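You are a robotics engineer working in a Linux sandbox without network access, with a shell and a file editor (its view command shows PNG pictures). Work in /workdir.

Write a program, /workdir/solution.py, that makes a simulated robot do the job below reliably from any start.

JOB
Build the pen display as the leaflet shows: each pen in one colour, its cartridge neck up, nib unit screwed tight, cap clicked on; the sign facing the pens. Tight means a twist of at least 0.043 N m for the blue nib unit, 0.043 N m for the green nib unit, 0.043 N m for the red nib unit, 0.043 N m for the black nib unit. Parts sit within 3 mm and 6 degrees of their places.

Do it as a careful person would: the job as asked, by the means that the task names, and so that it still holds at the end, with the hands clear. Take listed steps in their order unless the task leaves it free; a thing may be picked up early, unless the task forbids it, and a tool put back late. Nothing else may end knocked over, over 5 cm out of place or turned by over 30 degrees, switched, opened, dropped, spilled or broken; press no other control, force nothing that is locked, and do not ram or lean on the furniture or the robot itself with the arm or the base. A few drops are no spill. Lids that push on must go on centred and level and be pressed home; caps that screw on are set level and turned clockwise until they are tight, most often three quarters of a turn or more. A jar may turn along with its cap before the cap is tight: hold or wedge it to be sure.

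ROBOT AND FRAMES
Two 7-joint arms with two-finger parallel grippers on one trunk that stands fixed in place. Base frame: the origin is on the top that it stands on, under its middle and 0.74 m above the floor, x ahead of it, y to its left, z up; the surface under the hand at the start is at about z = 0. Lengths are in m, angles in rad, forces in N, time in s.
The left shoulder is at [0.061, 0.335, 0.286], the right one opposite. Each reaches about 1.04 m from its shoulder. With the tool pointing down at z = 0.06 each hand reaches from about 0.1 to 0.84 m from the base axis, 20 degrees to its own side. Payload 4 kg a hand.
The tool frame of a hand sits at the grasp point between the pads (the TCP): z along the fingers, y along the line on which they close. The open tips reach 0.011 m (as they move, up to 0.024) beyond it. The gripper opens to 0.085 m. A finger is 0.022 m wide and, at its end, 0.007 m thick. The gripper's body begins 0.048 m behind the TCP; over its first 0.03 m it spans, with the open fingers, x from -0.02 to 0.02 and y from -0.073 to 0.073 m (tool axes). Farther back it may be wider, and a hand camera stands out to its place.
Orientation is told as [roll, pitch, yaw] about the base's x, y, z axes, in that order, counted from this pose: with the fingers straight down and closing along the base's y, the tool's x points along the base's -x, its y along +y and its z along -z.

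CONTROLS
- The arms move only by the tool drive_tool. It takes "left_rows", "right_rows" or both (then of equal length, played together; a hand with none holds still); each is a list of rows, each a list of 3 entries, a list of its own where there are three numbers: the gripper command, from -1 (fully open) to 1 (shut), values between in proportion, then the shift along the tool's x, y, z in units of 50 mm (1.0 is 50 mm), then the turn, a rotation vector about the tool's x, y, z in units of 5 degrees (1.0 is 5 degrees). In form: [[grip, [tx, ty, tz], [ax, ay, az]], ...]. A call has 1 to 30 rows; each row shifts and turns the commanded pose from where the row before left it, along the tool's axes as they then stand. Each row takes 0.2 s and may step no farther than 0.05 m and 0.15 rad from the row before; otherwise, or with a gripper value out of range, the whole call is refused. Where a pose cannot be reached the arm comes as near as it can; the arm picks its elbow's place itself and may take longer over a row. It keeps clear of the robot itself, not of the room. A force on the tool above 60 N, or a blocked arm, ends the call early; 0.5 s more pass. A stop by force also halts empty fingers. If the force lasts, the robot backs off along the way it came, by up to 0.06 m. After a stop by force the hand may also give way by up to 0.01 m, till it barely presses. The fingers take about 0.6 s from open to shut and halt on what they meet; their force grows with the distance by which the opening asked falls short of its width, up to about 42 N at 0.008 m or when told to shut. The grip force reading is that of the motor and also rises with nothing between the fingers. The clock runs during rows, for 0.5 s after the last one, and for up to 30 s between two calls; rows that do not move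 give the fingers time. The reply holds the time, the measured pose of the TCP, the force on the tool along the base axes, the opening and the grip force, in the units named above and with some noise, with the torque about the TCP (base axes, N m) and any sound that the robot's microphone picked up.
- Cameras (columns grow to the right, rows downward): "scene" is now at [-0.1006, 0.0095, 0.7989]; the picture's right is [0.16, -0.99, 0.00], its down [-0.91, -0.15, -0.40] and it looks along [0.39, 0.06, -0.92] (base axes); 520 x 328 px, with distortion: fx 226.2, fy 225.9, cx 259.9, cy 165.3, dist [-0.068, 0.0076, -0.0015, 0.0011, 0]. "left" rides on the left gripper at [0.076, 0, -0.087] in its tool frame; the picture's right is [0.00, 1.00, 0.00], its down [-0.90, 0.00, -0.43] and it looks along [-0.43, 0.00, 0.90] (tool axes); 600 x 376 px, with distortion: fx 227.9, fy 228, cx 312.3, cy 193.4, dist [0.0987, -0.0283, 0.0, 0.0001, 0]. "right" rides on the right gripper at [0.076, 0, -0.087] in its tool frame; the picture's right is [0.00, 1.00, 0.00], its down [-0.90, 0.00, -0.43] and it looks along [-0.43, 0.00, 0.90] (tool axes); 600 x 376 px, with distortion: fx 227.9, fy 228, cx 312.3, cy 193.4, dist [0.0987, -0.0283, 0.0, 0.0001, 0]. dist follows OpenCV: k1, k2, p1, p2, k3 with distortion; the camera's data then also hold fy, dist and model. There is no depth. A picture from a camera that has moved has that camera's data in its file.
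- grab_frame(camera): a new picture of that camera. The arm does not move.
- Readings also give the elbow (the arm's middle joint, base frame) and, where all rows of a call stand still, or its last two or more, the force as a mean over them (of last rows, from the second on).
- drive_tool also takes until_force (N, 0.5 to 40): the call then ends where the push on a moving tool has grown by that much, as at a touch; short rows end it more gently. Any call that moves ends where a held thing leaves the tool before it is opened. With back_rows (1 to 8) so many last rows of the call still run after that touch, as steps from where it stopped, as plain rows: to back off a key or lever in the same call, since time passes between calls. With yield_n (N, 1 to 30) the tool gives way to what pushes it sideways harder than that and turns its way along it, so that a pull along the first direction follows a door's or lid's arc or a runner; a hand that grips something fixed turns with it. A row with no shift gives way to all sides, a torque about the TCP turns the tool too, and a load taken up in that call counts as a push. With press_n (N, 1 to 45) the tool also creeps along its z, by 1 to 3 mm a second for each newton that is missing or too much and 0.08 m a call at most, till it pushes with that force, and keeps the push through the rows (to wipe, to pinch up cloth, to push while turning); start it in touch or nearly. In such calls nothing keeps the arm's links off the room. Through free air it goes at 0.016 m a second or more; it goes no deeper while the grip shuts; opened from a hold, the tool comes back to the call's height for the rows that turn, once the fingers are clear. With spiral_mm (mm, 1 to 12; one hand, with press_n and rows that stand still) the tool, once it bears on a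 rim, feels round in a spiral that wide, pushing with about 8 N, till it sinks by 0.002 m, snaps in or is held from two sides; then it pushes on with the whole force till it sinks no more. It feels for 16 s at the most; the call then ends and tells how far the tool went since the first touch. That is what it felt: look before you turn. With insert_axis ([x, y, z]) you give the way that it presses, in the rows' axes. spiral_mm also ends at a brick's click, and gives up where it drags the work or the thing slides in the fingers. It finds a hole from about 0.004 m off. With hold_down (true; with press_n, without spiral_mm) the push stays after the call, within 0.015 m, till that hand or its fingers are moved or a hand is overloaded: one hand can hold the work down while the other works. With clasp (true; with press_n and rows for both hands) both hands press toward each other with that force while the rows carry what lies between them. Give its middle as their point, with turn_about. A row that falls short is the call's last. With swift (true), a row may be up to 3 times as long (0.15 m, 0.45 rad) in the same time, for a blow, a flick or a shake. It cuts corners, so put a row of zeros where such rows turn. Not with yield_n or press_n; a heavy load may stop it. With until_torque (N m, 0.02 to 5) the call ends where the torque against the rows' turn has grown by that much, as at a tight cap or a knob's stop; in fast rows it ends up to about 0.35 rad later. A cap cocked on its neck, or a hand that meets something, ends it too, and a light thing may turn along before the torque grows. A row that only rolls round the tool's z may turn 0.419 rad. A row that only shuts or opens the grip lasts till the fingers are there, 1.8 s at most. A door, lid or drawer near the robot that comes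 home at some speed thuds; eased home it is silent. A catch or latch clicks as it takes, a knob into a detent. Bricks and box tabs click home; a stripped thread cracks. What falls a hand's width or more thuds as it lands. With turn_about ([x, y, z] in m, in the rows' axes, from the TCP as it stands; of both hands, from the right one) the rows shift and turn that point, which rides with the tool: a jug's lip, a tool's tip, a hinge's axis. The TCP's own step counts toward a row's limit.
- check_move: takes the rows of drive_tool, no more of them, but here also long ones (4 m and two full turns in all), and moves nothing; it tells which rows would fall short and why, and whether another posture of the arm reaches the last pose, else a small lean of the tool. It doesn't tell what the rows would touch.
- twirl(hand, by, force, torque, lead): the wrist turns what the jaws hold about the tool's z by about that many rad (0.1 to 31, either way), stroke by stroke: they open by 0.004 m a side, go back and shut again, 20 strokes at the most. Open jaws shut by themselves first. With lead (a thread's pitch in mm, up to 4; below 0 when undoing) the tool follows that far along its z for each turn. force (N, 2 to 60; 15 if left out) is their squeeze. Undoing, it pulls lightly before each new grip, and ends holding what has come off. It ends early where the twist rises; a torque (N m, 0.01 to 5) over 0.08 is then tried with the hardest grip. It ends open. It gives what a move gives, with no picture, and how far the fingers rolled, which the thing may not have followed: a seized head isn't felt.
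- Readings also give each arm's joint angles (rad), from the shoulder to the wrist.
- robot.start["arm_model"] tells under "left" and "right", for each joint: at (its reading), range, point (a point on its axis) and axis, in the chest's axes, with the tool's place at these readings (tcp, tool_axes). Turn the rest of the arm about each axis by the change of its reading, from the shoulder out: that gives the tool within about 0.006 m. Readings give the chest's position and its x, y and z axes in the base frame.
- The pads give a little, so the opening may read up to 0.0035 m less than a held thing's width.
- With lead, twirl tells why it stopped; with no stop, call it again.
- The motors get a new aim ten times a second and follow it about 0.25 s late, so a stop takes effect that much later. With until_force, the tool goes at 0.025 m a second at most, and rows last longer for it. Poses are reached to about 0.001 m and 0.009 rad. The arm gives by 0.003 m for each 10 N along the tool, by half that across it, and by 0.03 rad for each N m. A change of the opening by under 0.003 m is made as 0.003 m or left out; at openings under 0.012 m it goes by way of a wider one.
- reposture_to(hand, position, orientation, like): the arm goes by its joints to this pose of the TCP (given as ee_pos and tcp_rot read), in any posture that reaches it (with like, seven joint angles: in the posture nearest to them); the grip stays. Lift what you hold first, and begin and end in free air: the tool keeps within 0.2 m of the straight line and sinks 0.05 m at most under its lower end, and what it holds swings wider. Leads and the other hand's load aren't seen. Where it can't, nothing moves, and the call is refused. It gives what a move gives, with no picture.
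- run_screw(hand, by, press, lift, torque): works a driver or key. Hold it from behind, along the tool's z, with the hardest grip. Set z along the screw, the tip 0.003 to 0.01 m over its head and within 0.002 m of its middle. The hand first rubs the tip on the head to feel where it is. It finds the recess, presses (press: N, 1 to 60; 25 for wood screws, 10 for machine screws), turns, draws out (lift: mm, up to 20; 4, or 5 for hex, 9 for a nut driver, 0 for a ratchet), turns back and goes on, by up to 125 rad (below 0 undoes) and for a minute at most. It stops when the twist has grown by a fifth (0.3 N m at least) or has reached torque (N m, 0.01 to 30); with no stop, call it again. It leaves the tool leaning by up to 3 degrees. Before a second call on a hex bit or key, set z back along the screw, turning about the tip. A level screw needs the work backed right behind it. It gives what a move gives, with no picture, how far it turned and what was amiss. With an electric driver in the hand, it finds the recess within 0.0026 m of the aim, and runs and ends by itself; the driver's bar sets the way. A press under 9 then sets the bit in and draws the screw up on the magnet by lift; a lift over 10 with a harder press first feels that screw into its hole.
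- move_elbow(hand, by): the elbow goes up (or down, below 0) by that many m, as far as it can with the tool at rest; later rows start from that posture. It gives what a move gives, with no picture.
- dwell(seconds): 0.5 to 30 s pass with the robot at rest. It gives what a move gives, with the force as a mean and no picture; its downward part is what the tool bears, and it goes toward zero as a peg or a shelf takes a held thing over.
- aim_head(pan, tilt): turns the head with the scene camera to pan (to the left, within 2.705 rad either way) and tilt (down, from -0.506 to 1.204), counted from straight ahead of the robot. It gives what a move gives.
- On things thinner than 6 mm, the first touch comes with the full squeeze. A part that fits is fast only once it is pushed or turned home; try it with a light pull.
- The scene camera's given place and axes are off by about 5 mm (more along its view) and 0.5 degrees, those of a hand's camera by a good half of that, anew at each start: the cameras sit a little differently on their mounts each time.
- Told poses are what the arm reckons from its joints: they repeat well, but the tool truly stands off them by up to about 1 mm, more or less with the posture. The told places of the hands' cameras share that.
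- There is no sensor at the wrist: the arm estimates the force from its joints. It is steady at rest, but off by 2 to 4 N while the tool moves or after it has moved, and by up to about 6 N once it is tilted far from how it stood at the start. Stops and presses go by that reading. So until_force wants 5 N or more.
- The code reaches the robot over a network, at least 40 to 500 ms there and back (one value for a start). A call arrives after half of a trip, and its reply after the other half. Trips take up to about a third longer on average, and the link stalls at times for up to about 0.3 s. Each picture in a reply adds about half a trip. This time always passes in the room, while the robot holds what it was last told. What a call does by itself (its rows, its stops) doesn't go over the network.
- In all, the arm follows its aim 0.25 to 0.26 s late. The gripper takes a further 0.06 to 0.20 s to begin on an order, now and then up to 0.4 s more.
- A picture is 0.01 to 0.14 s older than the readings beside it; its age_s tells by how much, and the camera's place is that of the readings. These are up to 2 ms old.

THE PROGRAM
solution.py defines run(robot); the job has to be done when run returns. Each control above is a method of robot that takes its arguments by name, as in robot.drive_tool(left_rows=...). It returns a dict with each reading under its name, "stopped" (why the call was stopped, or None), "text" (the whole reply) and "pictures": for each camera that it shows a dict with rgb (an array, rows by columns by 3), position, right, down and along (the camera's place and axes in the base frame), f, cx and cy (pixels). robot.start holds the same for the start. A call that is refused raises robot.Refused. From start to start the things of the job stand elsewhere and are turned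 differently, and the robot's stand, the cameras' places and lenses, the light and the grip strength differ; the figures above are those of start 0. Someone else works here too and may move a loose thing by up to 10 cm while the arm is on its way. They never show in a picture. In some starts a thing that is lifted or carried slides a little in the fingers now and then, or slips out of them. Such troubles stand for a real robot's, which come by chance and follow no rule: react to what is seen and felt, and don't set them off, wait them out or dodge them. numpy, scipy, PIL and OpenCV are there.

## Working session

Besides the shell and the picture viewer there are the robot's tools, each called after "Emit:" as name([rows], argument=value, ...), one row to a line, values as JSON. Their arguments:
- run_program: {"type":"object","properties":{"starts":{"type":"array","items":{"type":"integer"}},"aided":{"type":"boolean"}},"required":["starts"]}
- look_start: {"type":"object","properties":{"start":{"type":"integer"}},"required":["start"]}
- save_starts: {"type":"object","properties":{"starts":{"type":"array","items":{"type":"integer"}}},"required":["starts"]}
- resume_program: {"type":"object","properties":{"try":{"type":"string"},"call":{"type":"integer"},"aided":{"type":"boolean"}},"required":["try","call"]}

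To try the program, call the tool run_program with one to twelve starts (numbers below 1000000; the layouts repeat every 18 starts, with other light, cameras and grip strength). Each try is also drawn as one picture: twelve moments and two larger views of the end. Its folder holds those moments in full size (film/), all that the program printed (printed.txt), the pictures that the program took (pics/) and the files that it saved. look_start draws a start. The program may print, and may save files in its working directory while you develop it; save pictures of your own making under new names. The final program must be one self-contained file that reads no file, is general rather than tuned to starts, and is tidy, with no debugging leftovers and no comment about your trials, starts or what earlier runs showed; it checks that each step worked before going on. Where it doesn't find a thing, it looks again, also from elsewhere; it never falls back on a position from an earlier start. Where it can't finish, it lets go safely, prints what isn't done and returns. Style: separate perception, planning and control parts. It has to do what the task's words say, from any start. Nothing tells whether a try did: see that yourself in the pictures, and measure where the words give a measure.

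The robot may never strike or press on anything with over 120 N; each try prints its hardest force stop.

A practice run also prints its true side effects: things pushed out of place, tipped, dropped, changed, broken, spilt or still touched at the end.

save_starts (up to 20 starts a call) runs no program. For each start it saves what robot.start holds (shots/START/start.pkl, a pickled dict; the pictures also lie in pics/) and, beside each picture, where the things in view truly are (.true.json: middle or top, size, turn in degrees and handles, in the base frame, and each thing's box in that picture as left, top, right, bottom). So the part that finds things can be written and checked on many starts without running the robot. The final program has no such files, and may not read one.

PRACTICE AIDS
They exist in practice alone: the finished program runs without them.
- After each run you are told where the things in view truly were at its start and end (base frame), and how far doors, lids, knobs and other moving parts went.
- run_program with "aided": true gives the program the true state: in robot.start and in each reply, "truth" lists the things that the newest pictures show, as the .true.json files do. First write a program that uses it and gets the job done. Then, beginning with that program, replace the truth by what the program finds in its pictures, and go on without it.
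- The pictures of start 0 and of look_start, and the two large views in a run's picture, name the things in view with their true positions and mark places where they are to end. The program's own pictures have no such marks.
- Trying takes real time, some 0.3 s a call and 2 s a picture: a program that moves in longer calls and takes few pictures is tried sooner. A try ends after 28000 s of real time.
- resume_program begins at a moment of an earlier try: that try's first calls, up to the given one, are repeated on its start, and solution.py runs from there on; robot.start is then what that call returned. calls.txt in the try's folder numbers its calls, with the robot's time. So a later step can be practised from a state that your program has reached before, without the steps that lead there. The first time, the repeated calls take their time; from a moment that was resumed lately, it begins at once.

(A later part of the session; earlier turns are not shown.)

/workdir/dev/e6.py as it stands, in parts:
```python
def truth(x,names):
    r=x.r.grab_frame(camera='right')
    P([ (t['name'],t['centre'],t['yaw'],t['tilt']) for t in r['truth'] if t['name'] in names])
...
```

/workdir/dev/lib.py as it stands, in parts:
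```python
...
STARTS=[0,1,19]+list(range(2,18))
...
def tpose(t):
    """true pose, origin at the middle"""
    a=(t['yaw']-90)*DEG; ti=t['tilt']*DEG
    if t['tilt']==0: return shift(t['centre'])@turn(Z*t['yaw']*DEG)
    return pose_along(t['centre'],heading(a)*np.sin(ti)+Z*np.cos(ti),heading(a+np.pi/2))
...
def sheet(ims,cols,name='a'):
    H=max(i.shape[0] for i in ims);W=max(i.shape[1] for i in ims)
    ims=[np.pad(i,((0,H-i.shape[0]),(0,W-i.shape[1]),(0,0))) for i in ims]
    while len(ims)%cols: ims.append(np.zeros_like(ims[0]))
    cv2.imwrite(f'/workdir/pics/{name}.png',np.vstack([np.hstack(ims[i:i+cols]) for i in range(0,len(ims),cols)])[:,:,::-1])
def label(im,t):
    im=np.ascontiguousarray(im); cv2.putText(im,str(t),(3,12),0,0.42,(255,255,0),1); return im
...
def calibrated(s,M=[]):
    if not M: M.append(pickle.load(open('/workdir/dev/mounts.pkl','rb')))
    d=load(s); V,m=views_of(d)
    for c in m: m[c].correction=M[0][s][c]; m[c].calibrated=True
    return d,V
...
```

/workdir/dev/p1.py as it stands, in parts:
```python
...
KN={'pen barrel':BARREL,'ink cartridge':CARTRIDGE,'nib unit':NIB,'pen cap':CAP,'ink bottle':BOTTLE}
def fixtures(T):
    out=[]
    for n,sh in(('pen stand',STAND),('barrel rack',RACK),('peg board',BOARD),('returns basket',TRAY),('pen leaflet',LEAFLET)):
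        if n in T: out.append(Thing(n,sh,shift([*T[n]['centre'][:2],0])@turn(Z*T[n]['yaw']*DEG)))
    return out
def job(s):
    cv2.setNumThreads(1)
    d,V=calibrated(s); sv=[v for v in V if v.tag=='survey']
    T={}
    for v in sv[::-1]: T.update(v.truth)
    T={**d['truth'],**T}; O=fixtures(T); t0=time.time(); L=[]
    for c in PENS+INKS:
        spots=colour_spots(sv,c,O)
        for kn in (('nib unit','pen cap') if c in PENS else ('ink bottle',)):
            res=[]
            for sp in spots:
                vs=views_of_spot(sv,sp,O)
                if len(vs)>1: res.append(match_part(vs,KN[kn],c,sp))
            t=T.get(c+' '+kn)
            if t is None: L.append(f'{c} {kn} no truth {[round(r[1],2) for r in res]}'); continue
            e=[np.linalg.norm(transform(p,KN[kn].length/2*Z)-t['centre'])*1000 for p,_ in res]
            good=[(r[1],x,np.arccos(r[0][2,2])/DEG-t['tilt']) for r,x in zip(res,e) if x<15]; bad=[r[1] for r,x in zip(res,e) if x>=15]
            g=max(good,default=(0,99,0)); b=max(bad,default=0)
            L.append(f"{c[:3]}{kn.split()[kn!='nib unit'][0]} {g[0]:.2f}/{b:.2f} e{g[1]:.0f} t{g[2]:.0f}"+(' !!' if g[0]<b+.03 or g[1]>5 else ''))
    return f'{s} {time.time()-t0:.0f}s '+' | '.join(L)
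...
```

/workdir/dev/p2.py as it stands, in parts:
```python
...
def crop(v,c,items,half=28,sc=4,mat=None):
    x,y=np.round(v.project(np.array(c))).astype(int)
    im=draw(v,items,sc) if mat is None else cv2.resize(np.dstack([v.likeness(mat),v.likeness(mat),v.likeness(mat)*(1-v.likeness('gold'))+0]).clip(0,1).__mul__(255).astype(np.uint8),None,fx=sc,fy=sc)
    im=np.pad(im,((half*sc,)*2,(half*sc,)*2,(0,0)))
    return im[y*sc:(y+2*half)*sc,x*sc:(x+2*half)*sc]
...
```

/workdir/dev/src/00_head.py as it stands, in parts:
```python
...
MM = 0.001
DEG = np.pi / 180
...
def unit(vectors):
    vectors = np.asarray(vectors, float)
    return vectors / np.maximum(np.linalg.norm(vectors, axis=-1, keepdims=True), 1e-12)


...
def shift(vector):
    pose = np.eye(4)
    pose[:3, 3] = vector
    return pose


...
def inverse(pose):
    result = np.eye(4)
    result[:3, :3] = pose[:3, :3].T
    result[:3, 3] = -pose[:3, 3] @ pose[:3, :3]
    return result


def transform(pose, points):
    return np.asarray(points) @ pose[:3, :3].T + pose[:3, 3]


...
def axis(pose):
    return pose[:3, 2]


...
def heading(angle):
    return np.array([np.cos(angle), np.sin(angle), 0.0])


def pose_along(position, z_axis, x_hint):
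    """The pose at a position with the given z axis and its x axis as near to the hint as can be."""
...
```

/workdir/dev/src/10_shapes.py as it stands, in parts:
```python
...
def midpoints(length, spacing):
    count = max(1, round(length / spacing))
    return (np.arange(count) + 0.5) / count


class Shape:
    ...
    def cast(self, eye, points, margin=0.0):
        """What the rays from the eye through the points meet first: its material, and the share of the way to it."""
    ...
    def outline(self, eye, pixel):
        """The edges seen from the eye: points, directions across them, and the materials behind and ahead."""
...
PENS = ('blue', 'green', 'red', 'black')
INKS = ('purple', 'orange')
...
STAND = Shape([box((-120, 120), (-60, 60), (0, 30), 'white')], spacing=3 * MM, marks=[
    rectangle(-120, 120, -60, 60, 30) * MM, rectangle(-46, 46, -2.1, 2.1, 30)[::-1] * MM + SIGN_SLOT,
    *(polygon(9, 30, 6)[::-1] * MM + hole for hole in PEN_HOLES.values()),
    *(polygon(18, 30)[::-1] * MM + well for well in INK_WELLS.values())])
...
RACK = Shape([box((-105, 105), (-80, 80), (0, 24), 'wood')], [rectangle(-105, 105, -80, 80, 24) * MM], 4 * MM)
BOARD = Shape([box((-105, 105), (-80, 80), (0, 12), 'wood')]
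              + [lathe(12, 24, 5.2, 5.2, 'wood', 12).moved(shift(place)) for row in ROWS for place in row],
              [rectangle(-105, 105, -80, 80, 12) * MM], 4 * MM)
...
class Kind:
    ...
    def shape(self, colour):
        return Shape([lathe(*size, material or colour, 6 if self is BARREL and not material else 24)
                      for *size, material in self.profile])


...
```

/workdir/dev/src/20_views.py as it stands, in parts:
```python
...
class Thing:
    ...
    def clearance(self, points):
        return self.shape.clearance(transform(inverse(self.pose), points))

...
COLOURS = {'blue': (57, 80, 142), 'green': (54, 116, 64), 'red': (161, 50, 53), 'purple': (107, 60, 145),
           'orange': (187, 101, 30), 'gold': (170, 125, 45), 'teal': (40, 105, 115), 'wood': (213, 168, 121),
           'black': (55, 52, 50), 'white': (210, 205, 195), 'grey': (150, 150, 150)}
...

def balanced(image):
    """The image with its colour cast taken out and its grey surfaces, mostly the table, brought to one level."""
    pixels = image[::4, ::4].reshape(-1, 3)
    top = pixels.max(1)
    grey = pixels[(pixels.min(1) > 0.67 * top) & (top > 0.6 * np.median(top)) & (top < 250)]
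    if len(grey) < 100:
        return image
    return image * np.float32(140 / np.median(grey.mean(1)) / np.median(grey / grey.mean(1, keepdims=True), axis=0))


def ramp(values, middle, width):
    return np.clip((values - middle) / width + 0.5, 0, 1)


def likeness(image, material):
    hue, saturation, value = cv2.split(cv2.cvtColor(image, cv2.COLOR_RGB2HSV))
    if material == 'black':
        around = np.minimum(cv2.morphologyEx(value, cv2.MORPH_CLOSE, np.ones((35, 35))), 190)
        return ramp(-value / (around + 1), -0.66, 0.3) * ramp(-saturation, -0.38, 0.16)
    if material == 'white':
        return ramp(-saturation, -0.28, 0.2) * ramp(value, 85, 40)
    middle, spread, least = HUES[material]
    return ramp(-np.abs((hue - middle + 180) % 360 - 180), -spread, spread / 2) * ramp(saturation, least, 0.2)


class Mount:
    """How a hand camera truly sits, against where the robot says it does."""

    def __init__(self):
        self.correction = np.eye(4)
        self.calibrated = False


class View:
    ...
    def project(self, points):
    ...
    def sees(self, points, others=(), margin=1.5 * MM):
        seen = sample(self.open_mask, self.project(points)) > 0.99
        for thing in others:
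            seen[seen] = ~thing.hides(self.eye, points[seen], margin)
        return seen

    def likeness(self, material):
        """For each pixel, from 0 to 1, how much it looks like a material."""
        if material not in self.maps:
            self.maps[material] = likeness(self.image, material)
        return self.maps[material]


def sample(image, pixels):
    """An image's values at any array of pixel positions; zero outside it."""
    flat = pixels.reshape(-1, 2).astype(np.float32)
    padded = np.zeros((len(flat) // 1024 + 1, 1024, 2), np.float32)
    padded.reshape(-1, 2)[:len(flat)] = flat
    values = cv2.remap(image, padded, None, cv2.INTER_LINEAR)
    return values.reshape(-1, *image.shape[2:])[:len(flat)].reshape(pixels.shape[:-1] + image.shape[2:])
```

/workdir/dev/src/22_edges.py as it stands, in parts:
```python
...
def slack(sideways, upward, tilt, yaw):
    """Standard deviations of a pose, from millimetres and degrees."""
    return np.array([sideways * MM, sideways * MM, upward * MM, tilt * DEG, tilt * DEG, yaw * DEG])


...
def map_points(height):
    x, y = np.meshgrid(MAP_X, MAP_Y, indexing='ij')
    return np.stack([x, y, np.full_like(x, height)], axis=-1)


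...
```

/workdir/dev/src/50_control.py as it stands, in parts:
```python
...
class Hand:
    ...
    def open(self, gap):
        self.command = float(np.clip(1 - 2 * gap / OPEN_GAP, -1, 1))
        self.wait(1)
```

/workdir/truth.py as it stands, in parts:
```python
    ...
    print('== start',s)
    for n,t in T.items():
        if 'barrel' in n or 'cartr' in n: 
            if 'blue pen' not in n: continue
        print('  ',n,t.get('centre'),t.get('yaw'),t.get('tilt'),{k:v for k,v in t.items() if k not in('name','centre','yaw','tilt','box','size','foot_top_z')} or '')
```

View /workdir/pics/a.png

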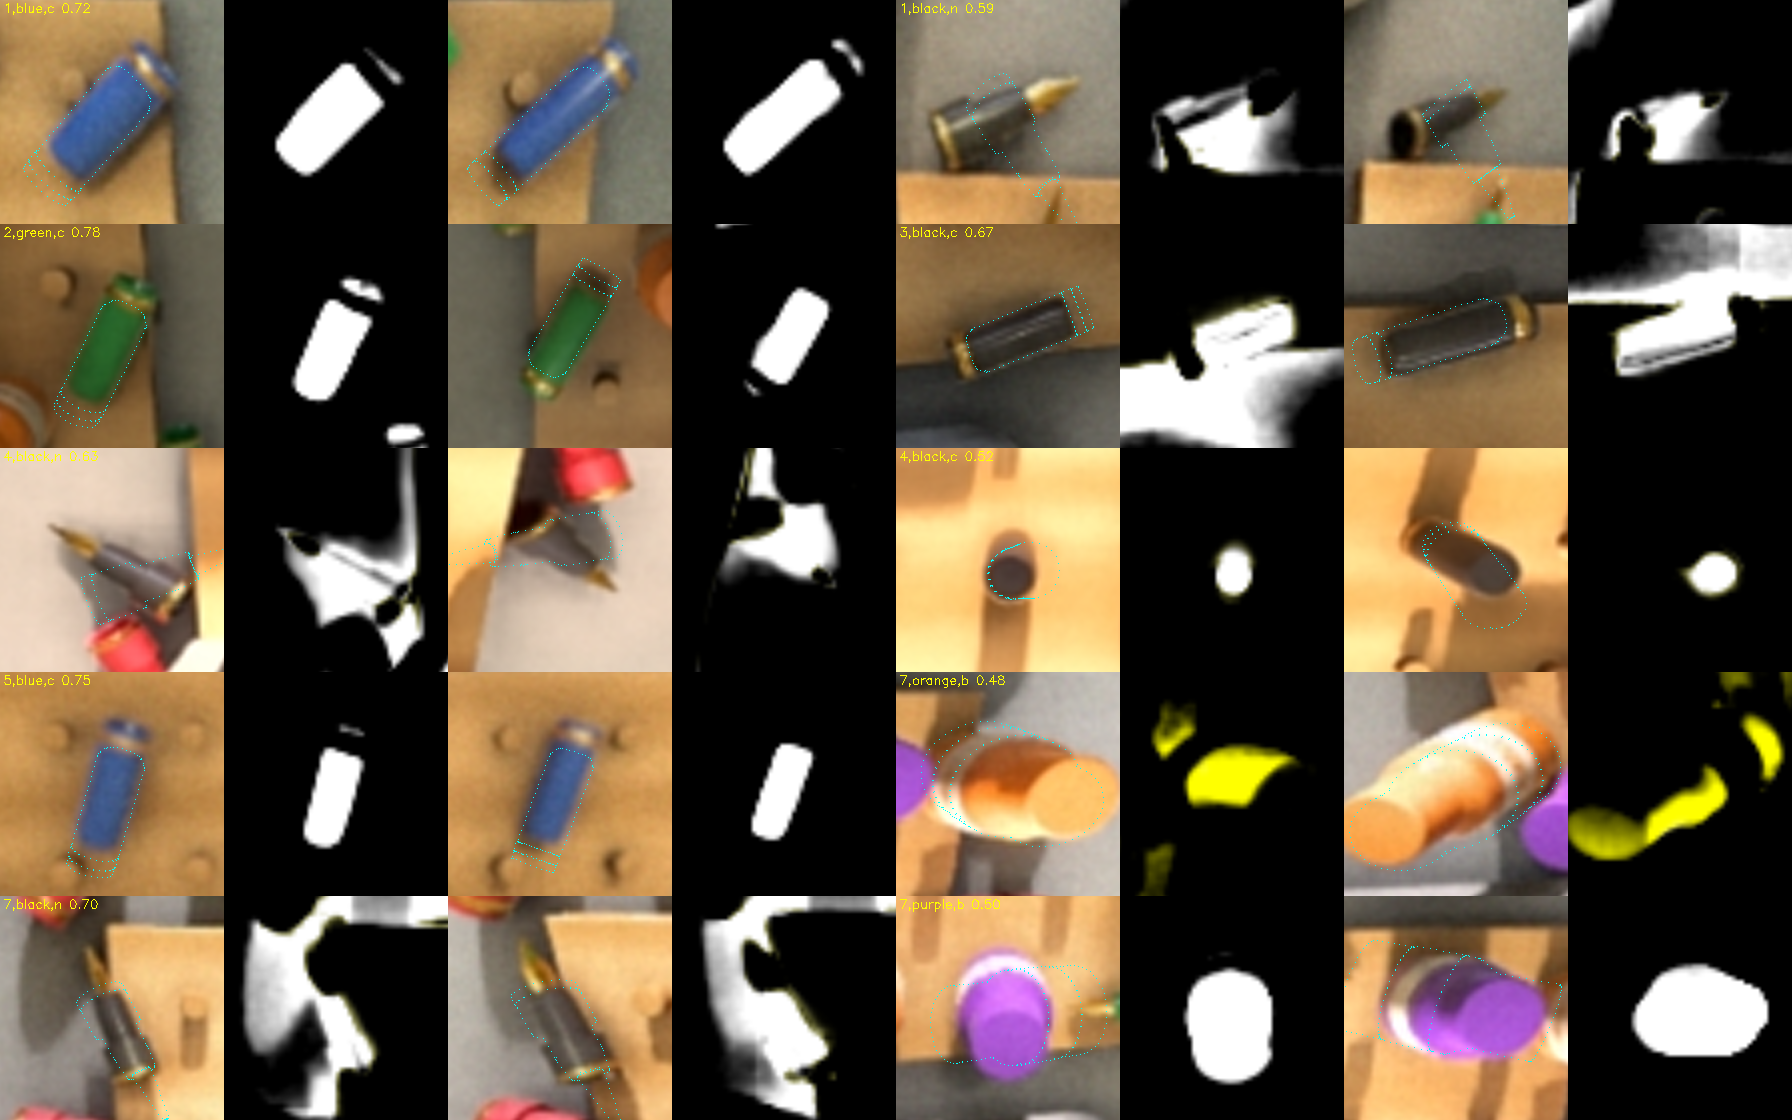

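```bash
cd /workdir; python - <<'E'
import re
p='dev/src/20_views.py'; s=open(p).read()
a=s.index("HUES = "); b=s.index("def balanced")
s=s[:a]+"\n\n"+s[b:]
a=s.index("def ramp"); b=s.index("class Mount")
s=s[:a]+'''def likeness(image, material):
    """For each pixel, how much it looks like a material: only its differences between pixels have a meaning."""
    levels = np.log(image + 8) - np.log(np.float32(COLOURS[material]) + 8)
    brightness = levels @ np.float32([1 / 3] * 3)
    tint = levels - brightness[..., None]
    return brightness * {'black': -0.6, 'white': 0.3}.get(material, 0) - np.sqrt((tint * tint) @ np.float32([1] * 3))


def softened(difference):
    return difference / (np.abs(difference) + 0.1)


'''+s[b:]
s=s.replace('''        """For each pixel, from 0 to 1, how much it looks like a material."""\n''','')
open(p,'w').write(s)
E
cat > dev/src/24_parts.py <<'E'


def evidence(views, shape, pose, others=()):
    """How clearly the pictures show a shape's edges at a pose, each with the right colour inside; up to 1."""
    total, weight = 0.0, 1e-6
    for view in views:
        eye = transform(inverse(pose), view.eye)
        pixel = np.linalg.norm(eye - shape.centre) / view.focal[0]
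        points, across, inner, outer = shape.outline(eye, 0.7 * pixel)
        seen = view.sees(transform(pose, points), others)
        pixels = view.project(transform(pose, [points - 1.2 * pixel * across, points + 1.2 * pixel * across]))
        for material in set(inner):
            for beyond in set(outer[inner == material]):
                chosen = seen & (inner == material) & (outer == beyond)
                inside, outside = sample(view.likeness(material), pixels[:, chosen])
                share = np.sqrt(chosen.sum())
                total, weight = total + softened(inside - outside).sum() / max(share, 1), weight + share
    return float(total / weight)


def resemblance(views, kind, colour, ends, axes, reach):
    """A quick estimate of the evidence for a part in many placements, given by their lower ends and axes."""
    def step(material, inside, outside):
        inner, outer = sample(view.likeness(material or colour), view.project(np.array([inside, outside])))
        return softened(inner - outer)

    def surface(height, angle, margin=0.0):
        radius = np.maximum(kind.radius(height) + margin, 0)
        return ends + height * axes + radius * (np.cos(angle) * front + np.sin(angle) * side)

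    total = 0
    for view in views:
        toward = view.eye - ends - kind.length / 2 * axes
        side = unit(np.cross(axes, toward))
        front = np.cross(side, axes)
        gap = reach * np.linalg.norm(toward[0]) / view.focal[0]
        rising = np.sum(toward * axes, axis=1, keepdims=True) > 0
        score, weight = 0, 0
        for low, high, _, _, material in kind.profile:
            heights = (low + midpoints(high - low, 9) * (high - low))[:, None, None] * MM
            sides = np.array([step(material, surface(heights, angle, -gap), surface(heights, angle, gap))
                              for angle in (-np.pi / 2, np.pi / 2)])
            share = np.sqrt(high - low)
            score, weight = score + share * (sides.mean((0, 1)) + sides.min(0).mean(0)) / 2, weight + share
            if material:
                inside = surface((low + high) / 2 * MM, 0)
                for height in (low * MM - gap, high * MM + gap):
                    if 0 < height < kind.length:
                        score, weight = score + 3 * step(material, inside, surface(height, 0)), weight + 3
        for height, sign, material in ((0, -1, kind.profile[0][4]), (kind.length - 1e-5, 1, kind.profile[-1][4])):
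            rim = np.array([surface(height, angle + np.pi * (rising == (sign > 0))) for angle in (-0.7, 0, 0.7)])
            outward = sign * gap * unit(np.cross(toward, side))
            score, weight = score + 3 * step(material, rim - outward, rim + outward).mean(0), weight + 3
        total = total + score / weight
    return total / len(views)


def colour_spots(views, colour, others, count=8):
    """The places low over the table where the pictures agree on a small patch of a colour, the clearest first."""
    heights = np.array([7, 14, 21, 30, 42, 56]) * MM
    maps = []
    for height in heights:
        total, weight = 0, 0.4
        for view in views:
            pixels = view.project(map_points(height))
            seen, level = sample(view.open_mask, pixels), sample(view.likeness(colour), pixels)
            level = cv2.GaussianBlur(np.where(seen > 0.99, level, level.min()), (0, 0), 0.8)
            patches = cv2.morphologyEx(level, cv2.MORPH_TOPHAT, np.ones((15, 15)))
            total, weight = total + seen * np.minimum(patches, 0.6), weight + seen
        maps.append(cv2.GaussianBlur(total / weight, (0, 0), 1.5))
    maps = np.array(maps)
    cells = np.argwhere((maps == ndimage.maximum_filter(maps, (11, 9, 9))) & (maps > 0.12))
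    spots = np.c_[MAP_X[cells[:, 1]], MAP_Y[cells[:, 2]], heights[cells[:, 0]]][np.argsort(-maps[tuple(cells.T)])]
    for thing in others:
        spots = spots[thing.clearance(spots) > (-6 * MM if thing.shape is BOARD else 1 * MM)]
    return spots[:count]


def views_of_spot(views, spot, others, count=5):
    """The nearest views that show a place and its surroundings."""
    around = spot + np.array([0 * X, X, -X, Y, -Y]) * 0.02
    clear = [view for view in views if view.sees(around).all() and view.sees(spot[None], others, 0)[0]]
    return sorted(clear, key=lambda view: np.linalg.norm(view.eye - spot))[:count]


def placements(views, kind, colour, spot):
    """A few different poses of a part near a spot that the pictures agree with, found by a random search."""
    random = np.random.default_rng(0)
    tilts, yaws = random.normal(92, 14, 1000) * DEG, random.uniform(0, 2 * np.pi, 1000)
    tilts[:100] = 0
    axes = np.c_[np.sin(tilts) * np.cos(yaws), np.sin(tilts) * np.sin(yaws), np.cos(tilts)]
    middles = spot + random.uniform(-0.35, 0.35, (1000, 1)) * kind.length * axes + random.normal(0, 3 * MM, (1000, 3))
    for spread, reach in ((3, 3), (2.2, 2.5), (1.6, 2), (1.1, 1.6), (0.7, 1.3), (0, 1.2)):
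        middles[:, 2] = np.maximum(middles[:, 2], 0.006 + np.abs(axes[:, 2]) * (kind.length / 2 - 0.006))
        scores = resemblance(views, kind, colour, middles - kind.length / 2 * axes, axes, reach)
        left, best = np.argsort(-scores), []
        while len(left) and len(best) < 40:
            alike = axes[left] @ axes[left[0]] > np.cos(35 * DEG)
            best, left = best + list(np.resize(left[alike], 8)), left[~alike]
        noise = random.normal(0, spread, (2, 10 * len(best), 3)) * (np.arange(10 * len(best)) >= len(best))[:, None]
        middles = np.tile(middles[best], (10, 1)) + noise[0] * MM
        axes = unit(np.tile(axes[best], (10, 1)) + noise[1] * 3 * DEG)
    return [(pose_along(middle - kind.length / 2 * along, along, np.cross(along, Z) + 0.01 * X), float(score))
            for middle, along, score in zip(middles[:24:8], axes[:24:8], scores[best[:24:8]])]


LOOSE = slack(3, 3, 8, 8)


def match_part(views, kind, colour, spot):
    options = placements(views, kind, colour, spot)
    poses = [fit(views, kind.shape(colour), pose, LOOSE, reaches=(2, 1.5))[0] for pose, score in options
             if score > max(0.25, options[0][1] - 0.15)]
    return max([(pose, evidence(views, kind.shape(colour), pose)) for pose in poses], key=lambda match: match[1],
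               default=(options[0][0], 0.0))
E
OMP_NUM_THREADS=1 OPENBLAS_NUM_THREADS=1 python dev/p1.py 0 1 2 3 4 5 6 7
```

```text
0 8s blun 0.00/0.35 e99 t0 !! | bluc 0.63/0.27 e1 t4 | gren 0.00/0.41 e99 t0 !! | grec 0.66/0.00 e3 t2 | redn 0.65/0.44 e2 t5 | redc 0.60/0.48 e2 t-1 | blan 0.54/0.42 e2 t0 | blac 0.62/0.58 e1 t-1 | purb 0.76/0.00 e2 t1 | orab 0.64/0.00 e3 t12
1 7s blun 0.52/0.38 e2 t8 | bluc 0.61/0.23 e0 t2 | gren 0.69/0.37 e1 t1 | grec 0.68/0.25 e1 t4 | redn 0.70/0.43 e1 t-1 | redc 0.72/0.64 e1 t1 | blan 0.45/0.39 e8 t5 !! | blac 0.54/0.42 e1 t0 | purb 0.67/0.27 e1 t1 | orab 0.74/0.00 e2 t1
2 6s blun 0.00/0.34 e99 t0 !! | bluc 0.40/0.25 e9 t31 !! | gren 0.00/0.35 e99 t0 !! | grec 0.56/0.00 e1 t3 | redn 0.63/0.00 e4 t-6 | redc 0.00/0.61 e99 t0 !! | blan 0.63/0.40 e8 t9 !! | blac 0.58/0.45 e1 t10 | purb 0.67/0.00 e1 t1 | orab 0.39/0.00 e5 t22
3 7s blun 0.00/0.38 e99 t0 !! | bluc 0.56/0.32 e1 t-1 | gren 0.66/0.35 e2 t-0 | grec 0.41/0.26 e2 t3 | redn 0.70/0.42 e1 t-2 | redc 0.78/0.61 e2 t1 | blan 0.00/0.41 e99 t0 !! | blac 0.54/0.59 e1 t7 !! | purb 0.62/0.00 e1 t1 | orab 0.70/0.00 e3 t6
4 7s blun 0.00/0.32 e99 t0 !! | bluc 0.62/0.32 e2 t4 | gren 0.00/0.32 e99 t0 !! | grec 0.00/0.32 e99 t0 !! | redn 0.66/0.00 e3 t4 | redc 0.00/0.49 e99 t0 !! | blan 0.00/0.41 e99 t0 !! | blac 0.55/0.59 e3 t4 !! | purb 0.65/0.00 e1 t-2 | orab 0.77/0.00 e1 t-3
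5 7s blun 0.00/0.43 e99 t0 !! | bluc 0.49/0.24 e2 t1 | gren 0.00/0.39 e99 t0 !! | grec 0.50/0.00 e2 t-0 | redn 0.66/0.35 e3 t1 | redc 0.37/0.58 e9 t-25 !! | blan 0.58/0.44 e1 t-2 | blac 0.44/0.64 e9 t-12 !! | purb 0.70/0.00 e2 t2 | orab 0.65/0.00 e0 t7
6 7s blun 0.58/0.44 e1 t-0 | bluc 0.51/0.34 e2 t-1 | gren 0.00/0.00 e99 t0 !! | grec 0.00/0.00 e99 t0 !! | redn 0.00/0.48 e99 t0 !! | redc 0.72/0.17 e0 t5 | blan 0.60/0.36 e1 t3 | blac 0.39/0.64 e8 t-6 !! | purb 0.00/0.00 e99 t0 !! | orab 0.63/0.00 e1 t5
7 7s blun 0.47/0.41 e2 t4 | bluc 0.55/0.28 e1 t-2 | gren 0.00/0.00 e99 t0 !! | grec 0.00/0.00 e99 t0 !! | redn 0.69/0.40 e2 t1 | redc 0.73/0.64 e2 t3 | blan 0.60/0.41 e1 t4 | blac 0.38/0.65 e8 t11 !! | purb 0.67/0.00 e1 t2 | orab 0.33/0.18 e4 t8
```

```bash
cd /workdir; python - <<'E'
p='dev/src/20_views.py'; s=open(p).read()
a=s.index("def likeness"); b=s.index("def softened")
s=s[:a]+'''def shade(image, material):
    levels = np.log(image + 8) - np.log(np.float32(COLOURS[material]) + 8)
    brightness = levels @ np.float32([1 / 3] * 3)
    tint = levels - brightness[..., None]
    return brightness * {'black': -0.6, 'white': 0.3}.get(material, 0) - np.sqrt((tint * tint) @ np.float32([1] * 3))


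def likeness(image, material):
    """For each pixel, how much more it looks like a material than the table and the wood do."""
    backgrounds = ('grey',) if material == 'gold' else ('grey', 'wood')
    lead = shade(image, material) - shade(np.float32([COLOURS[name] for name in backgrounds]), material).max()
    return lead if material in ('black', 'white') else np.maximum(lead, 0.15 * lead)


'''+s[b:]
open(p,'w').write(s)
p='dev/src/24_parts.py'; s=open(p).read()
s=s.replace("np.where(seen > 0.99, level, level.min())","np.where(seen > 0.99, level, 2)")
s=s.replace("(maps > 0.12)","(maps > 0.04)")
open(p,'w').write(s)
E
cat > dev/p3.py <<'E'
exec(open('/workdir/dev/p1.py').read().split('def job')[0])
def job(s):
    cv2.setNumThreads(1)
    d,V=calibrated(s); sv=[v for v in V if v.tag=='survey']
    T={}
    for v in sv[::-1]: T.update(v.truth)
    T={**d['truth'],**T}; O=fixtures(T); L=[]
    for c in PENS+INKS:
        spots=colour_spots(sv,c,O,60); r=[]
        for kn in (('nib unit','pen cap') if c in PENS else ('ink bottle',)):
            t=T.get(c+' '+kn)
            if t is None: r.append('?'); continue
            e=np.linalg.norm(spots-t['centre'],axis=1); i=np.where(e<.024)[0]
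            r.append(str(i[0]) if len(i) else 'X')
        L.append(c[:3]+' '+','.join(r)+f'/{len(spots)}')
    return f'{s} '+' | '.join(L)
if __name__=='__main__':
    with Pool(2) as p:
        for r in p.imap(job,[int(a) for a in sys.argv[1:]] or STARTS): print(r)
E
export OMP_NUM_THREADS=1 OPENBLAS_NUM_THREADS=1; python dev/p3.py
```

```text
0 blu 1,0/60 | gre 1,0/60 | red 1,0/60 | bla 3,2/60 | pur 0/60 | ora 0/60
1 blu 1,0/60 | gre 0,1/60 | red 1,0/60 | bla 2,0/60 | pur 0/60 | ora 0/60
19 blu 1,0/60 | gre 0,1/60 | red 1,0/60 | bla 2,0/60 | pur 0/60 | ora 0/60
2 blu 2,0/60 | gre 1,0/60 | red 3,0/60 | bla 0,1/60 | pur 0/60 | ora 0/60
3 blu 1,0/60 | gre 1,0/60 | red 0,1/60 | bla 2,6/60 | pur 0/60 | ora 0/60
4 blu 2,0/60 | gre 7,11/60 | red 0,3/60 | bla 9,4/60 | pur 0/60 | ora 0/60
5 blu 1,0/60 | gre 4,0/60 | red 0,1/60 | bla 2,0/60 | pur 0/60 | ora 0/60
6 blu 1,0/60 | gre 2,0/60 | red 1,0/60 | bla 0,1/60 | pur 0/60 | ora 0/60
7 blu 1,0/60 | gre 2,0/60 | red 1,0/60 | bla 5,0/60 | pur 0/60 | ora 0/60
8 blu 1,0/60 | gre 1,0/60 | red 0,1/60 | bla 7,1/60 | pur 0/60 | ora 0/60
9 blu 1,0/60 | gre 9,0/60 | red 2,0/60 | bla 1,0/60 | pur 0/60 | ora 0/60
10 blu 1,0/60 | gre 1,0/60 | red 10,1/60 | bla 4,0/60 | pur X/60 | ora 0/60
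11 blu 1,0/60 | gre 1,0/60 | red 1,0/60 | bla 2,18/60 | pur 0/60 | ora 0/60
12 blu 1,0/60 | gre 1,0/60 | red 1,0/60 | bla 0,4/60 | pur 0/60 | ora 0/60
13 blu 1,0/60 | gre 2,0/60 | red 1,0/60 | bla 7,2/60 | pur 0/60 | ora 2/60
14 blu 1,0/60 | gre 0,1/60 | red 1,0/60 | bla X,10/60 | pur 0/60 | ora 0/60
15 blu 1,0/60 | gre 4,0/60 | red 1,0/60 | bla 1,0/60 | pur 0/60 | ora 0/60
16 blu 1,0/60 | gre 0,1/60 | red 1,0/60 | bla 0,4/60 | pur 0/60 | ora 0/60
17 blu 1,0/60 | gre 1,0/60 | red 0,1/60 | bla 0,2/60 | pur 0/60 | ora 0/60
```

```bash
cd /workdir; python - <<'E'
p='dev/p1.py'; s=open(p).read()
s=s.replace("    return out\n","""    for n,t in T.items():
        if 'barrel' in n and 'rack' not in n or 'cartridge' in n:
            c,k=n.split(' ',1); out.append(Thing(n,KN[k].shape(c),tpose(t)@shift(-Z*KN[k].length/2),KN[k],c))
    return out\n""",1)
s=s.replace("""            L.append(f"{c[:3]}""","""            if g[0]<b+.08 or g[1]>4 or g[0]<.4: L.append(f"{c[:3]}""")
open(p,'w').write(s)
p='dev/src/24_parts.py'; s=open(p).read()
s=s.replace("(-6 * MM if thing.shape is BOARD else 1 * MM)","(-6 * MM if thing.shape is BOARD else 4 * MM if thing.kind else 1 * MM)")
open(p,'w').write(s)
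E
export OMP_NUM_THREADS=1 OPENBLAS_NUM_THREADS=1; python dev/p1.py
```

```text
0 8s 
1 8s 
19 9s blan 0.44/0.40 e8 t5 !!
2 8s bluc 0.26/0.37 e1 t4 !! | redn 0.60/0.34 e4 t-1 | redc 0.52/0.51 e1 t6 !! | blan 0.64/0.42 e8 t6 !! | blac 0.58/0.54 e1 t10 | orab 0.48/0.00 e5 t16
3 8s blac 0.34/0.55 e11 t30 !!
4 7s blun 0.34/0.00 e10 t-26 !! | grec 0.00/0.32 e99 t0 !! | blan 0.00/0.48 e99 t0 !!
5 8s blun 0.48/0.30 e8 t15 !! | bluc 0.40/0.40 e1 t-0 !! | gren 0.58/0.33 e4 t9 | grec 0.43/0.41 e1 t-0 !! | redc 0.45/0.54 e2 t-3 !! | blac 0.43/0.48 e10 t-10 !!
6 8s blac 0.41/0.39 e7 t-7 !!
7 7s gren 0.46/0.38 e2 t3 | blac 0.42/0.42 e6 t-33 !! | orab 0.25/0.00 e3 t23
8 8s bluc 0.38/0.35 e2 t-2 | blan 0.00/0.38 e99 t0 !! | blac 0.45/0.43 e6 t-4 !!
9 8s gren 0.00/0.35 e99 t0 !!
10 8s redn 0.00/0.29 e99 t0 !! | blac 0.52/0.27 e6 t20 !!
11 9s gren 0.52/0.37 e4 t8 | blan 0.42/0.39 e6 t4 !! | blac 0.00/0.40 e99 t0 !!
12 9s 
13 8s bluc 0.51/0.46 e2 t0 | grec 0.50/0.44 e3 t-8 | blan 0.43/0.43 e7 t-27 !!
14 9s blun 0.27/0.29 e2 t5 !! | bluc 0.35/0.25 e1 t2 | blan 0.00/0.37 e99 t0 !! | blac 0.00/0.29 e99 t0 !!
15 8s bluc 0.39/0.29 e1 t0
16 9s blac 0.24/0.35 e14 t-44 !!
17 8s bluc 0.47/0.41 e1 t-1 | blac 0.32/0.43 e6 t-14 !!
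```

```bash
cd /workdir; python - <<'E'
p='dev/p2.py'; s=open(p).read()
s=s.replace("np.dstack([v.likeness(mat),v.likeness(mat),v.likeness(mat)*(1-v.likeness('gold'))+0]).clip(0,1)","np.dstack([v.likeness('gold')*1.5+.15,v.likeness(mat)+.25,v.likeness(mat)+.25]).clip(0,1)")
open(p,'w').write(s)
E
python dev/p2.py 2,blue,c 2,black,n 3,black,c 4,blue,n 4,black,n 5,black,c 5,red,c 14,black,n 16,black,c 7,orange,b
```

```text
2,blue,c [ 0.28 -0.38  0.04] 0 rank 0 30 0.007 5
2,black,n [ 0.15 -0.5   0.01] 99 rank 0 30 0.006 3
3,black,c [ 0.4  -0.45  0.02] 90 rank 5 30 0.012 3
4,blue,n [ 0.23 -0.46  0.01] 99 rank 2 30 0.012 3
4,black,n [ 0.36 -0.58  0.01] 99 rank 8 30 0.007 3
5,black,c [ 0.23 -0.42  0.01] 90 rank 0 30 0.011 5
5,red,c [ 0.41 -0.34  0.02] 90 rank 1 30 0.015 5
14,black,n [ 0.38 -0.27  0.01] 99 rank 2 30 0.024 3
16,black,c [ 0.3  -0.27  0.01] 90 rank 3 30 0.013 5
7,orange,b [ 0.38 -0.5   0.04] 0 rank 0 30 0.019 2
```

View /workdir/pics/a.png

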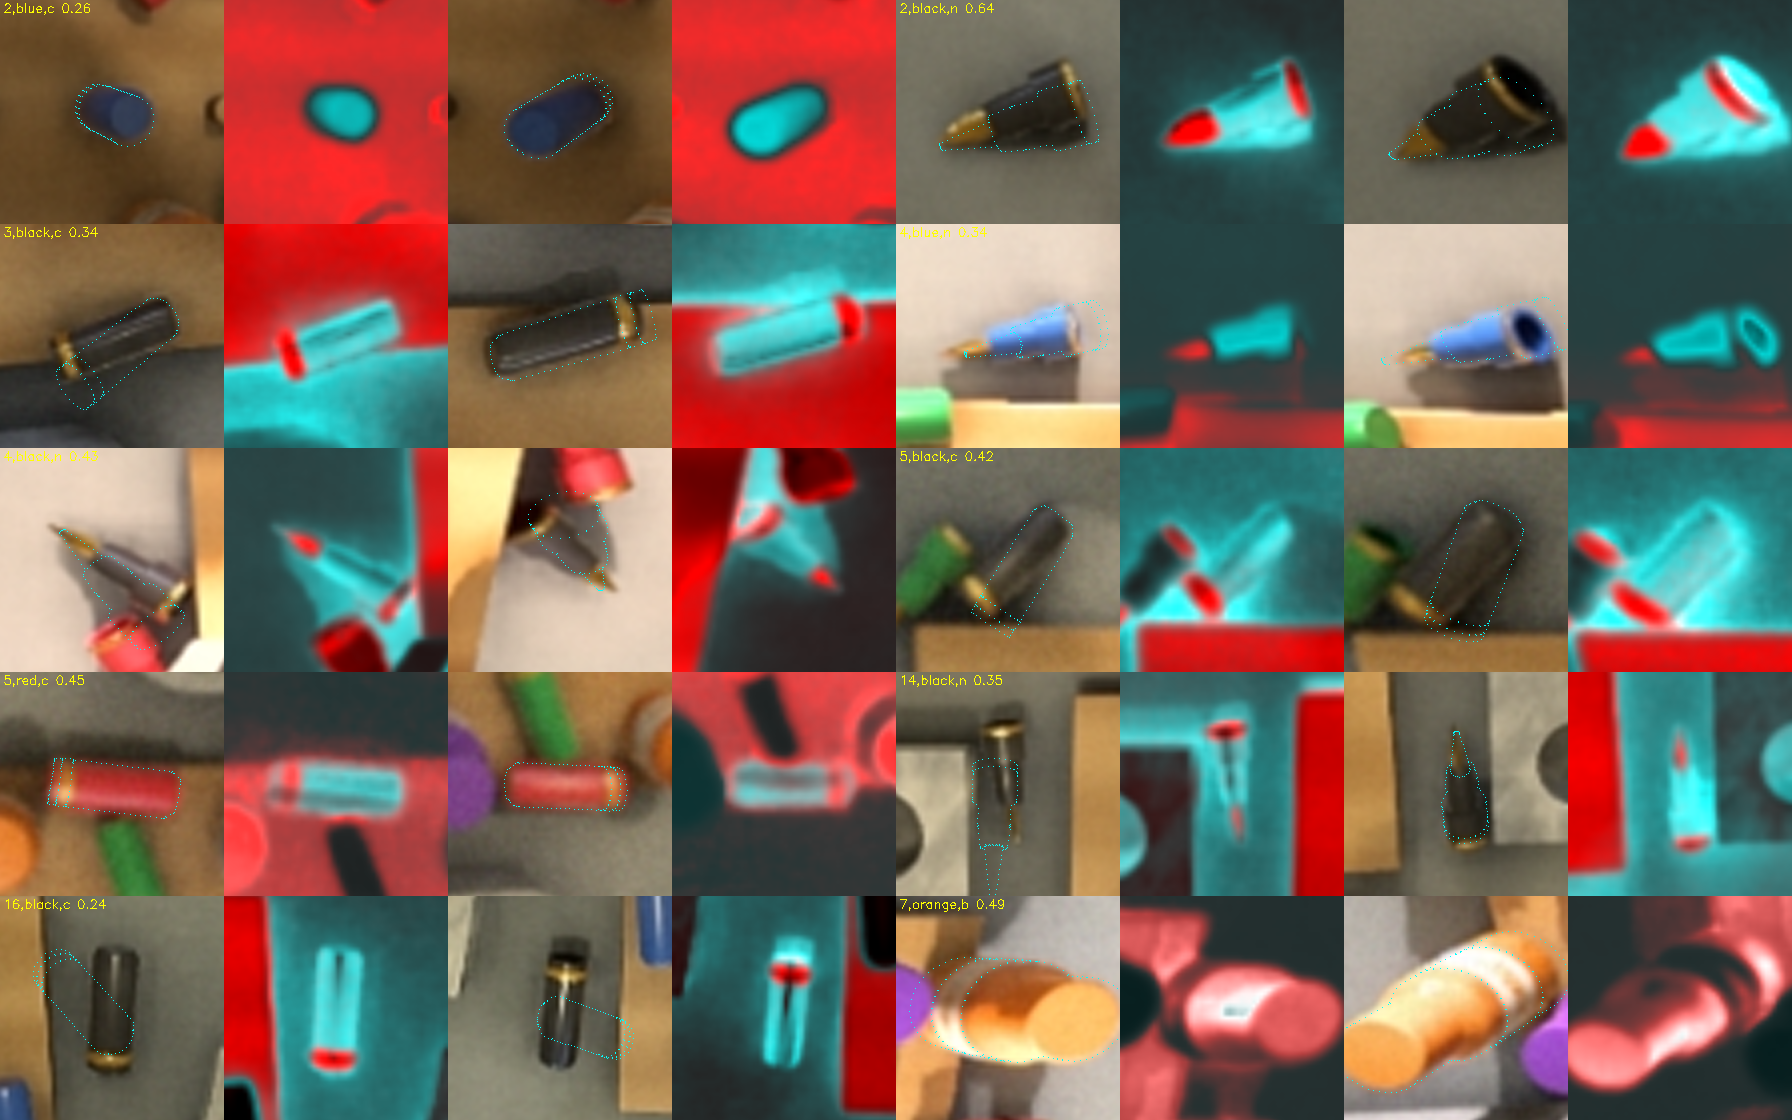

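```bash
cd /workdir; cat > /tmp/t.py <<'E'
exec(open('/workdir/dev/p2.py').read().split("if __name__")[0])
ims=[]
for s,c,kn in((16,'black','pen cap'),(14,'black','nib unit'),(3,'black','pen cap')):
    d,V=calibrated(s); sv=[v for v in V if v.tag=='survey']
    print([v.truth.get(c+' '+kn,{}).get('centre') for v in V][:30:3])
    T={}
    for v in sv[::-1]: T.update(v.truth)
    T={**d['truth'],**T}; O=fixtures(T); t=np.array(T[c+' '+kn]['centre'])
    vs=views_of_spot(sv,t,O); k=KN[kn]
    op=placements(vs,k,c,t); print([(round(sc,2),np.round((transform(p,k.length/2*Z)-t)*1000),axis(p).round(2)) for p,sc in op],[v.cam for v in vs])
    ims+=[label(crop(v,t,[(k.shape(c),op[0][0])]),v.cam) for v in (vs*2)[:5]]
    cl=[v for v in V if v.tag.startswith('close') and v.sees(t[None],O)[0]]; cl.sort(key=lambda v:np.linalg.norm(v.eye-t))
    ims+=[label(crop(v,t,[(k.shape(c),op[0][0])],56,2),v.cam) for v in (cl*3)[:3]]
sheet(ims,8)
E
python /tmp/t.py
```

```text
[None, None, [0.299, -0.27, 0.009], None, [0.299, -0.27, 0.009], None, [0.299, -0.27, 0.009], [0.299, -0.27, 0.009], [0.299, -0.27, 0.009], [0.299, -0.27, 0.009]]
[(0.43, array([ 2., -1.,  1.]), array([-1.  ,  0.09, -0.04])), (0.27, array([-8., -8., -2.]), array([-0.72, -0.7 , -0.02])), (0.26, array([ -6., -11.,  -0.]), array([0.74, 0.65, 0.17]))] ['right', 'right', 'right', 'right', 'right']
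[None, None, [0.379, -0.269, 0.006], None, [0.379, -0.269, 0.006], [0.379, -0.269, 0.006], [0.379, -0.269, 0.006], [0.379, -0.269, 0.006], [0.379, -0.269, 0.006], [0.379, -0.269, 0.006]]
[(0.45, array([-1.,  1.,  0.]), array([-0.99, -0.16,  0.  ])), (0.4, array([ 3.,  7., 14.]), array([ 0.88,  0.07, -0.46])), (0.4, array([-4.,  4., 14.]), array([-0.62, -0.25, -0.74]))] ['right', 'right', 'right']
[None, None, [0.404, -0.451, 0.021], None, [0.404, -0.451, 0.021], None, None, [0.404, -0.451, 0.021], [0.404, -0.451, 0.021], [0.404, -0.451, 0.021]]
[(0.45, array([-0., -1., -4.]), array([-0.32,  0.95,  0.03])), (0.41, array([-3.,  8., -2.]), array([ 0.36, -0.93,  0.07])), (0.35, array([ 2., -0.,  4.]), array([-0.32,  0.78, -0.55]))] ['right', 'right', 'right']
```

View /workdir/pics/a.png

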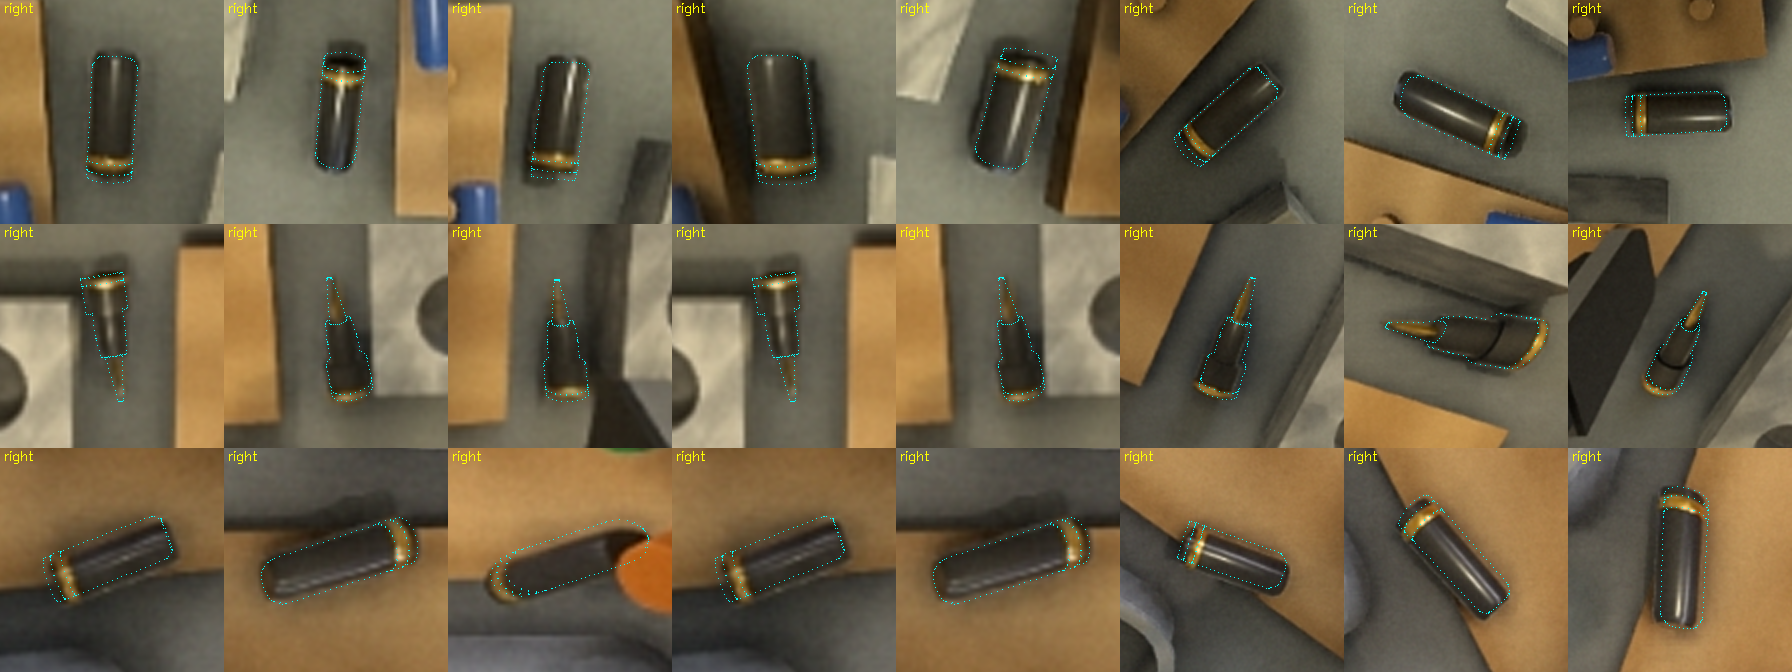

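```bash
cd /workdir; python - <<'E'
p='dev/src/20_views.py'; s=open(p).read()
a=s.index("    backgrounds = "); b=s.index("def softened")
s=s[:a]+'''    return shade(image, material) - shade(np.float32([COLOURS['grey'], COLOURS['wood']]), material).max()


'''+s[b:]
open(p,'w').write(s)
p='dev/src/24_parts.py'; s=open(p).read()
s=s.replace("np.where(seen > 0.99, level, 2)","np.where(seen > 0.99, np.maximum(level, 0.15 * level), 2)")
a=s.index("def placements"); 
s=s[:a]+'''def directions(tilts, yaws):
    return np.stack(np.broadcast_arrays(np.sin(tilts) * np.cos(yaws), np.sin(tilts) * np.sin(yaws), np.cos(tilts)), -1)


class Ground:
    """The heights of the table and of the furniture on it around a spot."""

    def __init__(self, spot, things):
        self.corner = spot[:2] - 0.08
        cells = np.stack(np.meshgrid(np.arange(80), np.arange(80)), -1).reshape(-1, 2)
        points, eye = np.c_[self.corner + cells * 2 * MM, np.zeros(len(cells))], spot * [1, 1, 0] + 10 * Z
        shares = [thing.shape.cast(*(transform(inverse(thing.pose), p) for p in (eye, points)))[1]
                  for thing in things if thing.shape in (STAND, RACK, BOARD)]
        self.heights = np.float32(10 * (1 - np.min(shares + [np.ones(len(cells))], axis=0))).reshape(80, 80)

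    def lowest(self, kind, places, tilts, yaws):
        """The height of a part's middle where it is let down, at each of these places and in these directions."""
        along, down = directions(tilts, yaws), directions(tilts + np.pi / 2, yaws)
        heights = np.unique(np.r_[np.linspace(0, kind.length, 6), [section[1] * MM for section in kind.profile]] - 1e-5)
        rims = np.array([(height - kind.length / 2) * along + kind.radius(height) * down for height in heights])
        return (sample(self.heights, (places + rims[..., :2] - self.corner) / (2 * MM)) - rims[..., 2]).max(0)

    def resting(self, kind, places, yaws):
        """The tilt at which a part comes to lie at each place, and the height of its middle."""
        tilts = np.arange(63, 127, 4.5) * DEG
        heights = self.lowest(kind, places, tilts[:, None], yaws)
        return tilts[heights.argmin(0)], heights.min(0)


def placements(views, kind, colour, spot, ground):
    """A few different poses of a part near a spot, with their scores, from a random search that favours rest."""
    random, count = np.random.default_rng(0), 1600
    yaws = random.uniform(0, 2 * np.pi, count)
    along = random.uniform(-0.3, 0.3, (count, 1)) * kind.length * directions(np.pi / 2, yaws)[:, :2]
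    places = spot[:2] + along + random.normal(0, 4 * MM, (count, 2))
    tilts, lifts = ground.resting(kind, places, yaws)[0], np.zeros(count)
    tilts[:120], places[:120] = 0, places[:120] - along[:120]
    tilts[120:400], lifts[120:400] = random.uniform(20, 130, 280) * DEG, random.normal(0, 6 * MM, 280)
    for spread, reach in ((3, 3), (2.2, 2.5), (1.6, 2), (1.1, 1.6), (0.7, 1.3), (0, 1.2)):
        axes, heights = directions(tilts, yaws), ground.lowest(kind, places, tilts, yaws) + np.abs(lifts)
        ends = np.c_[places, heights] - kind.length / 2 * axes
        unrest = np.minimum(heights - ground.resting(kind, places, yaws)[1], np.abs(lifts) + 0.03 * np.abs(tilts))
        scores = resemblance(views, kind, colour, ends, axes, reach) - 0.15 * np.tanh(np.abs(unrest) / (8 * MM))
        left, best = np.argsort(-scores), []
        while len(left) and len(best) < 30:
            alike = axes[left] @ axes[left[0]] > np.cos(35 * DEG)
            best, left = best + list(np.resize(left[alike], 6)), left[~alike]
        parents = np.tile(best, 10)
        noise = random.normal(0, spread, (5, len(parents))) * (np.arange(len(parents)) >= len(best))
        places, lifts = places[parents] + noise[:2].T * MM, lifts[parents] + noise[2] * 0.3 * MM
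        yaws, tilts = yaws[parents] + noise[3] * 4 * DEG, tilts[parents] + noise[4] * 1.5 * DEG
    return [(pose_along(ends[i], axes[i], heading(yaws[k] + np.pi / 2)), float(scores[i]))
            for k, i in list(enumerate(best))[:18:6]]


LOOSE = slack(2, 1, 4, 6)


def match_part(views, kind, colour, spot, others):
    options = placements(views, kind, colour, spot, Ground(spot, others))
    return options[0]
E
sed -i 's/match_part(vs,KN\[kn\],c,sp)/match_part(vs,KN[kn],c,sp,O)/' dev/p1.py; sed -i 's/else t)$/else t,O)/' dev/p2.py
export OMP_NUM_THREADS=1 OPENBLAS_NUM_THREADS=1; python dev/p1.py
```

```text
  File "<stdin>", line 11
    s=s[:a]+'''def directions(tilts, yaws):
            ^
SyntaxError: unterminated triple-quoted string literal (detected at line 71)
multiprocessing.pool.RemoteTraceback: 
"""
Traceback (most recent call last):
  File "/workdir/dev/p1.py", line 24, in job
    if len(vs)>1: res.append(match_part(vs,KN[kn],c,sp,O))
                             ~~~~~~~~~~^^^^^^^^^^^^^^^^^^
TypeError: match_part() takes 4 positional arguments but 5 were given
"""

The above exception was the direct cause of the following exception:

Traceback (most recent call last):
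  File "/workdir/dev/p1.py", line 34, in <module>
    for r in p.imap(job,[int(a) for a in sys.argv[1:]] or STARTS): print(r)
             ~~~~~~^^^^^^^^^^^^^^^^^^^^^^^^^^^^^^^^^^^^^^^^^^^^^^
TypeError: match_part() takes 4 positional arguments but 5 were given
```

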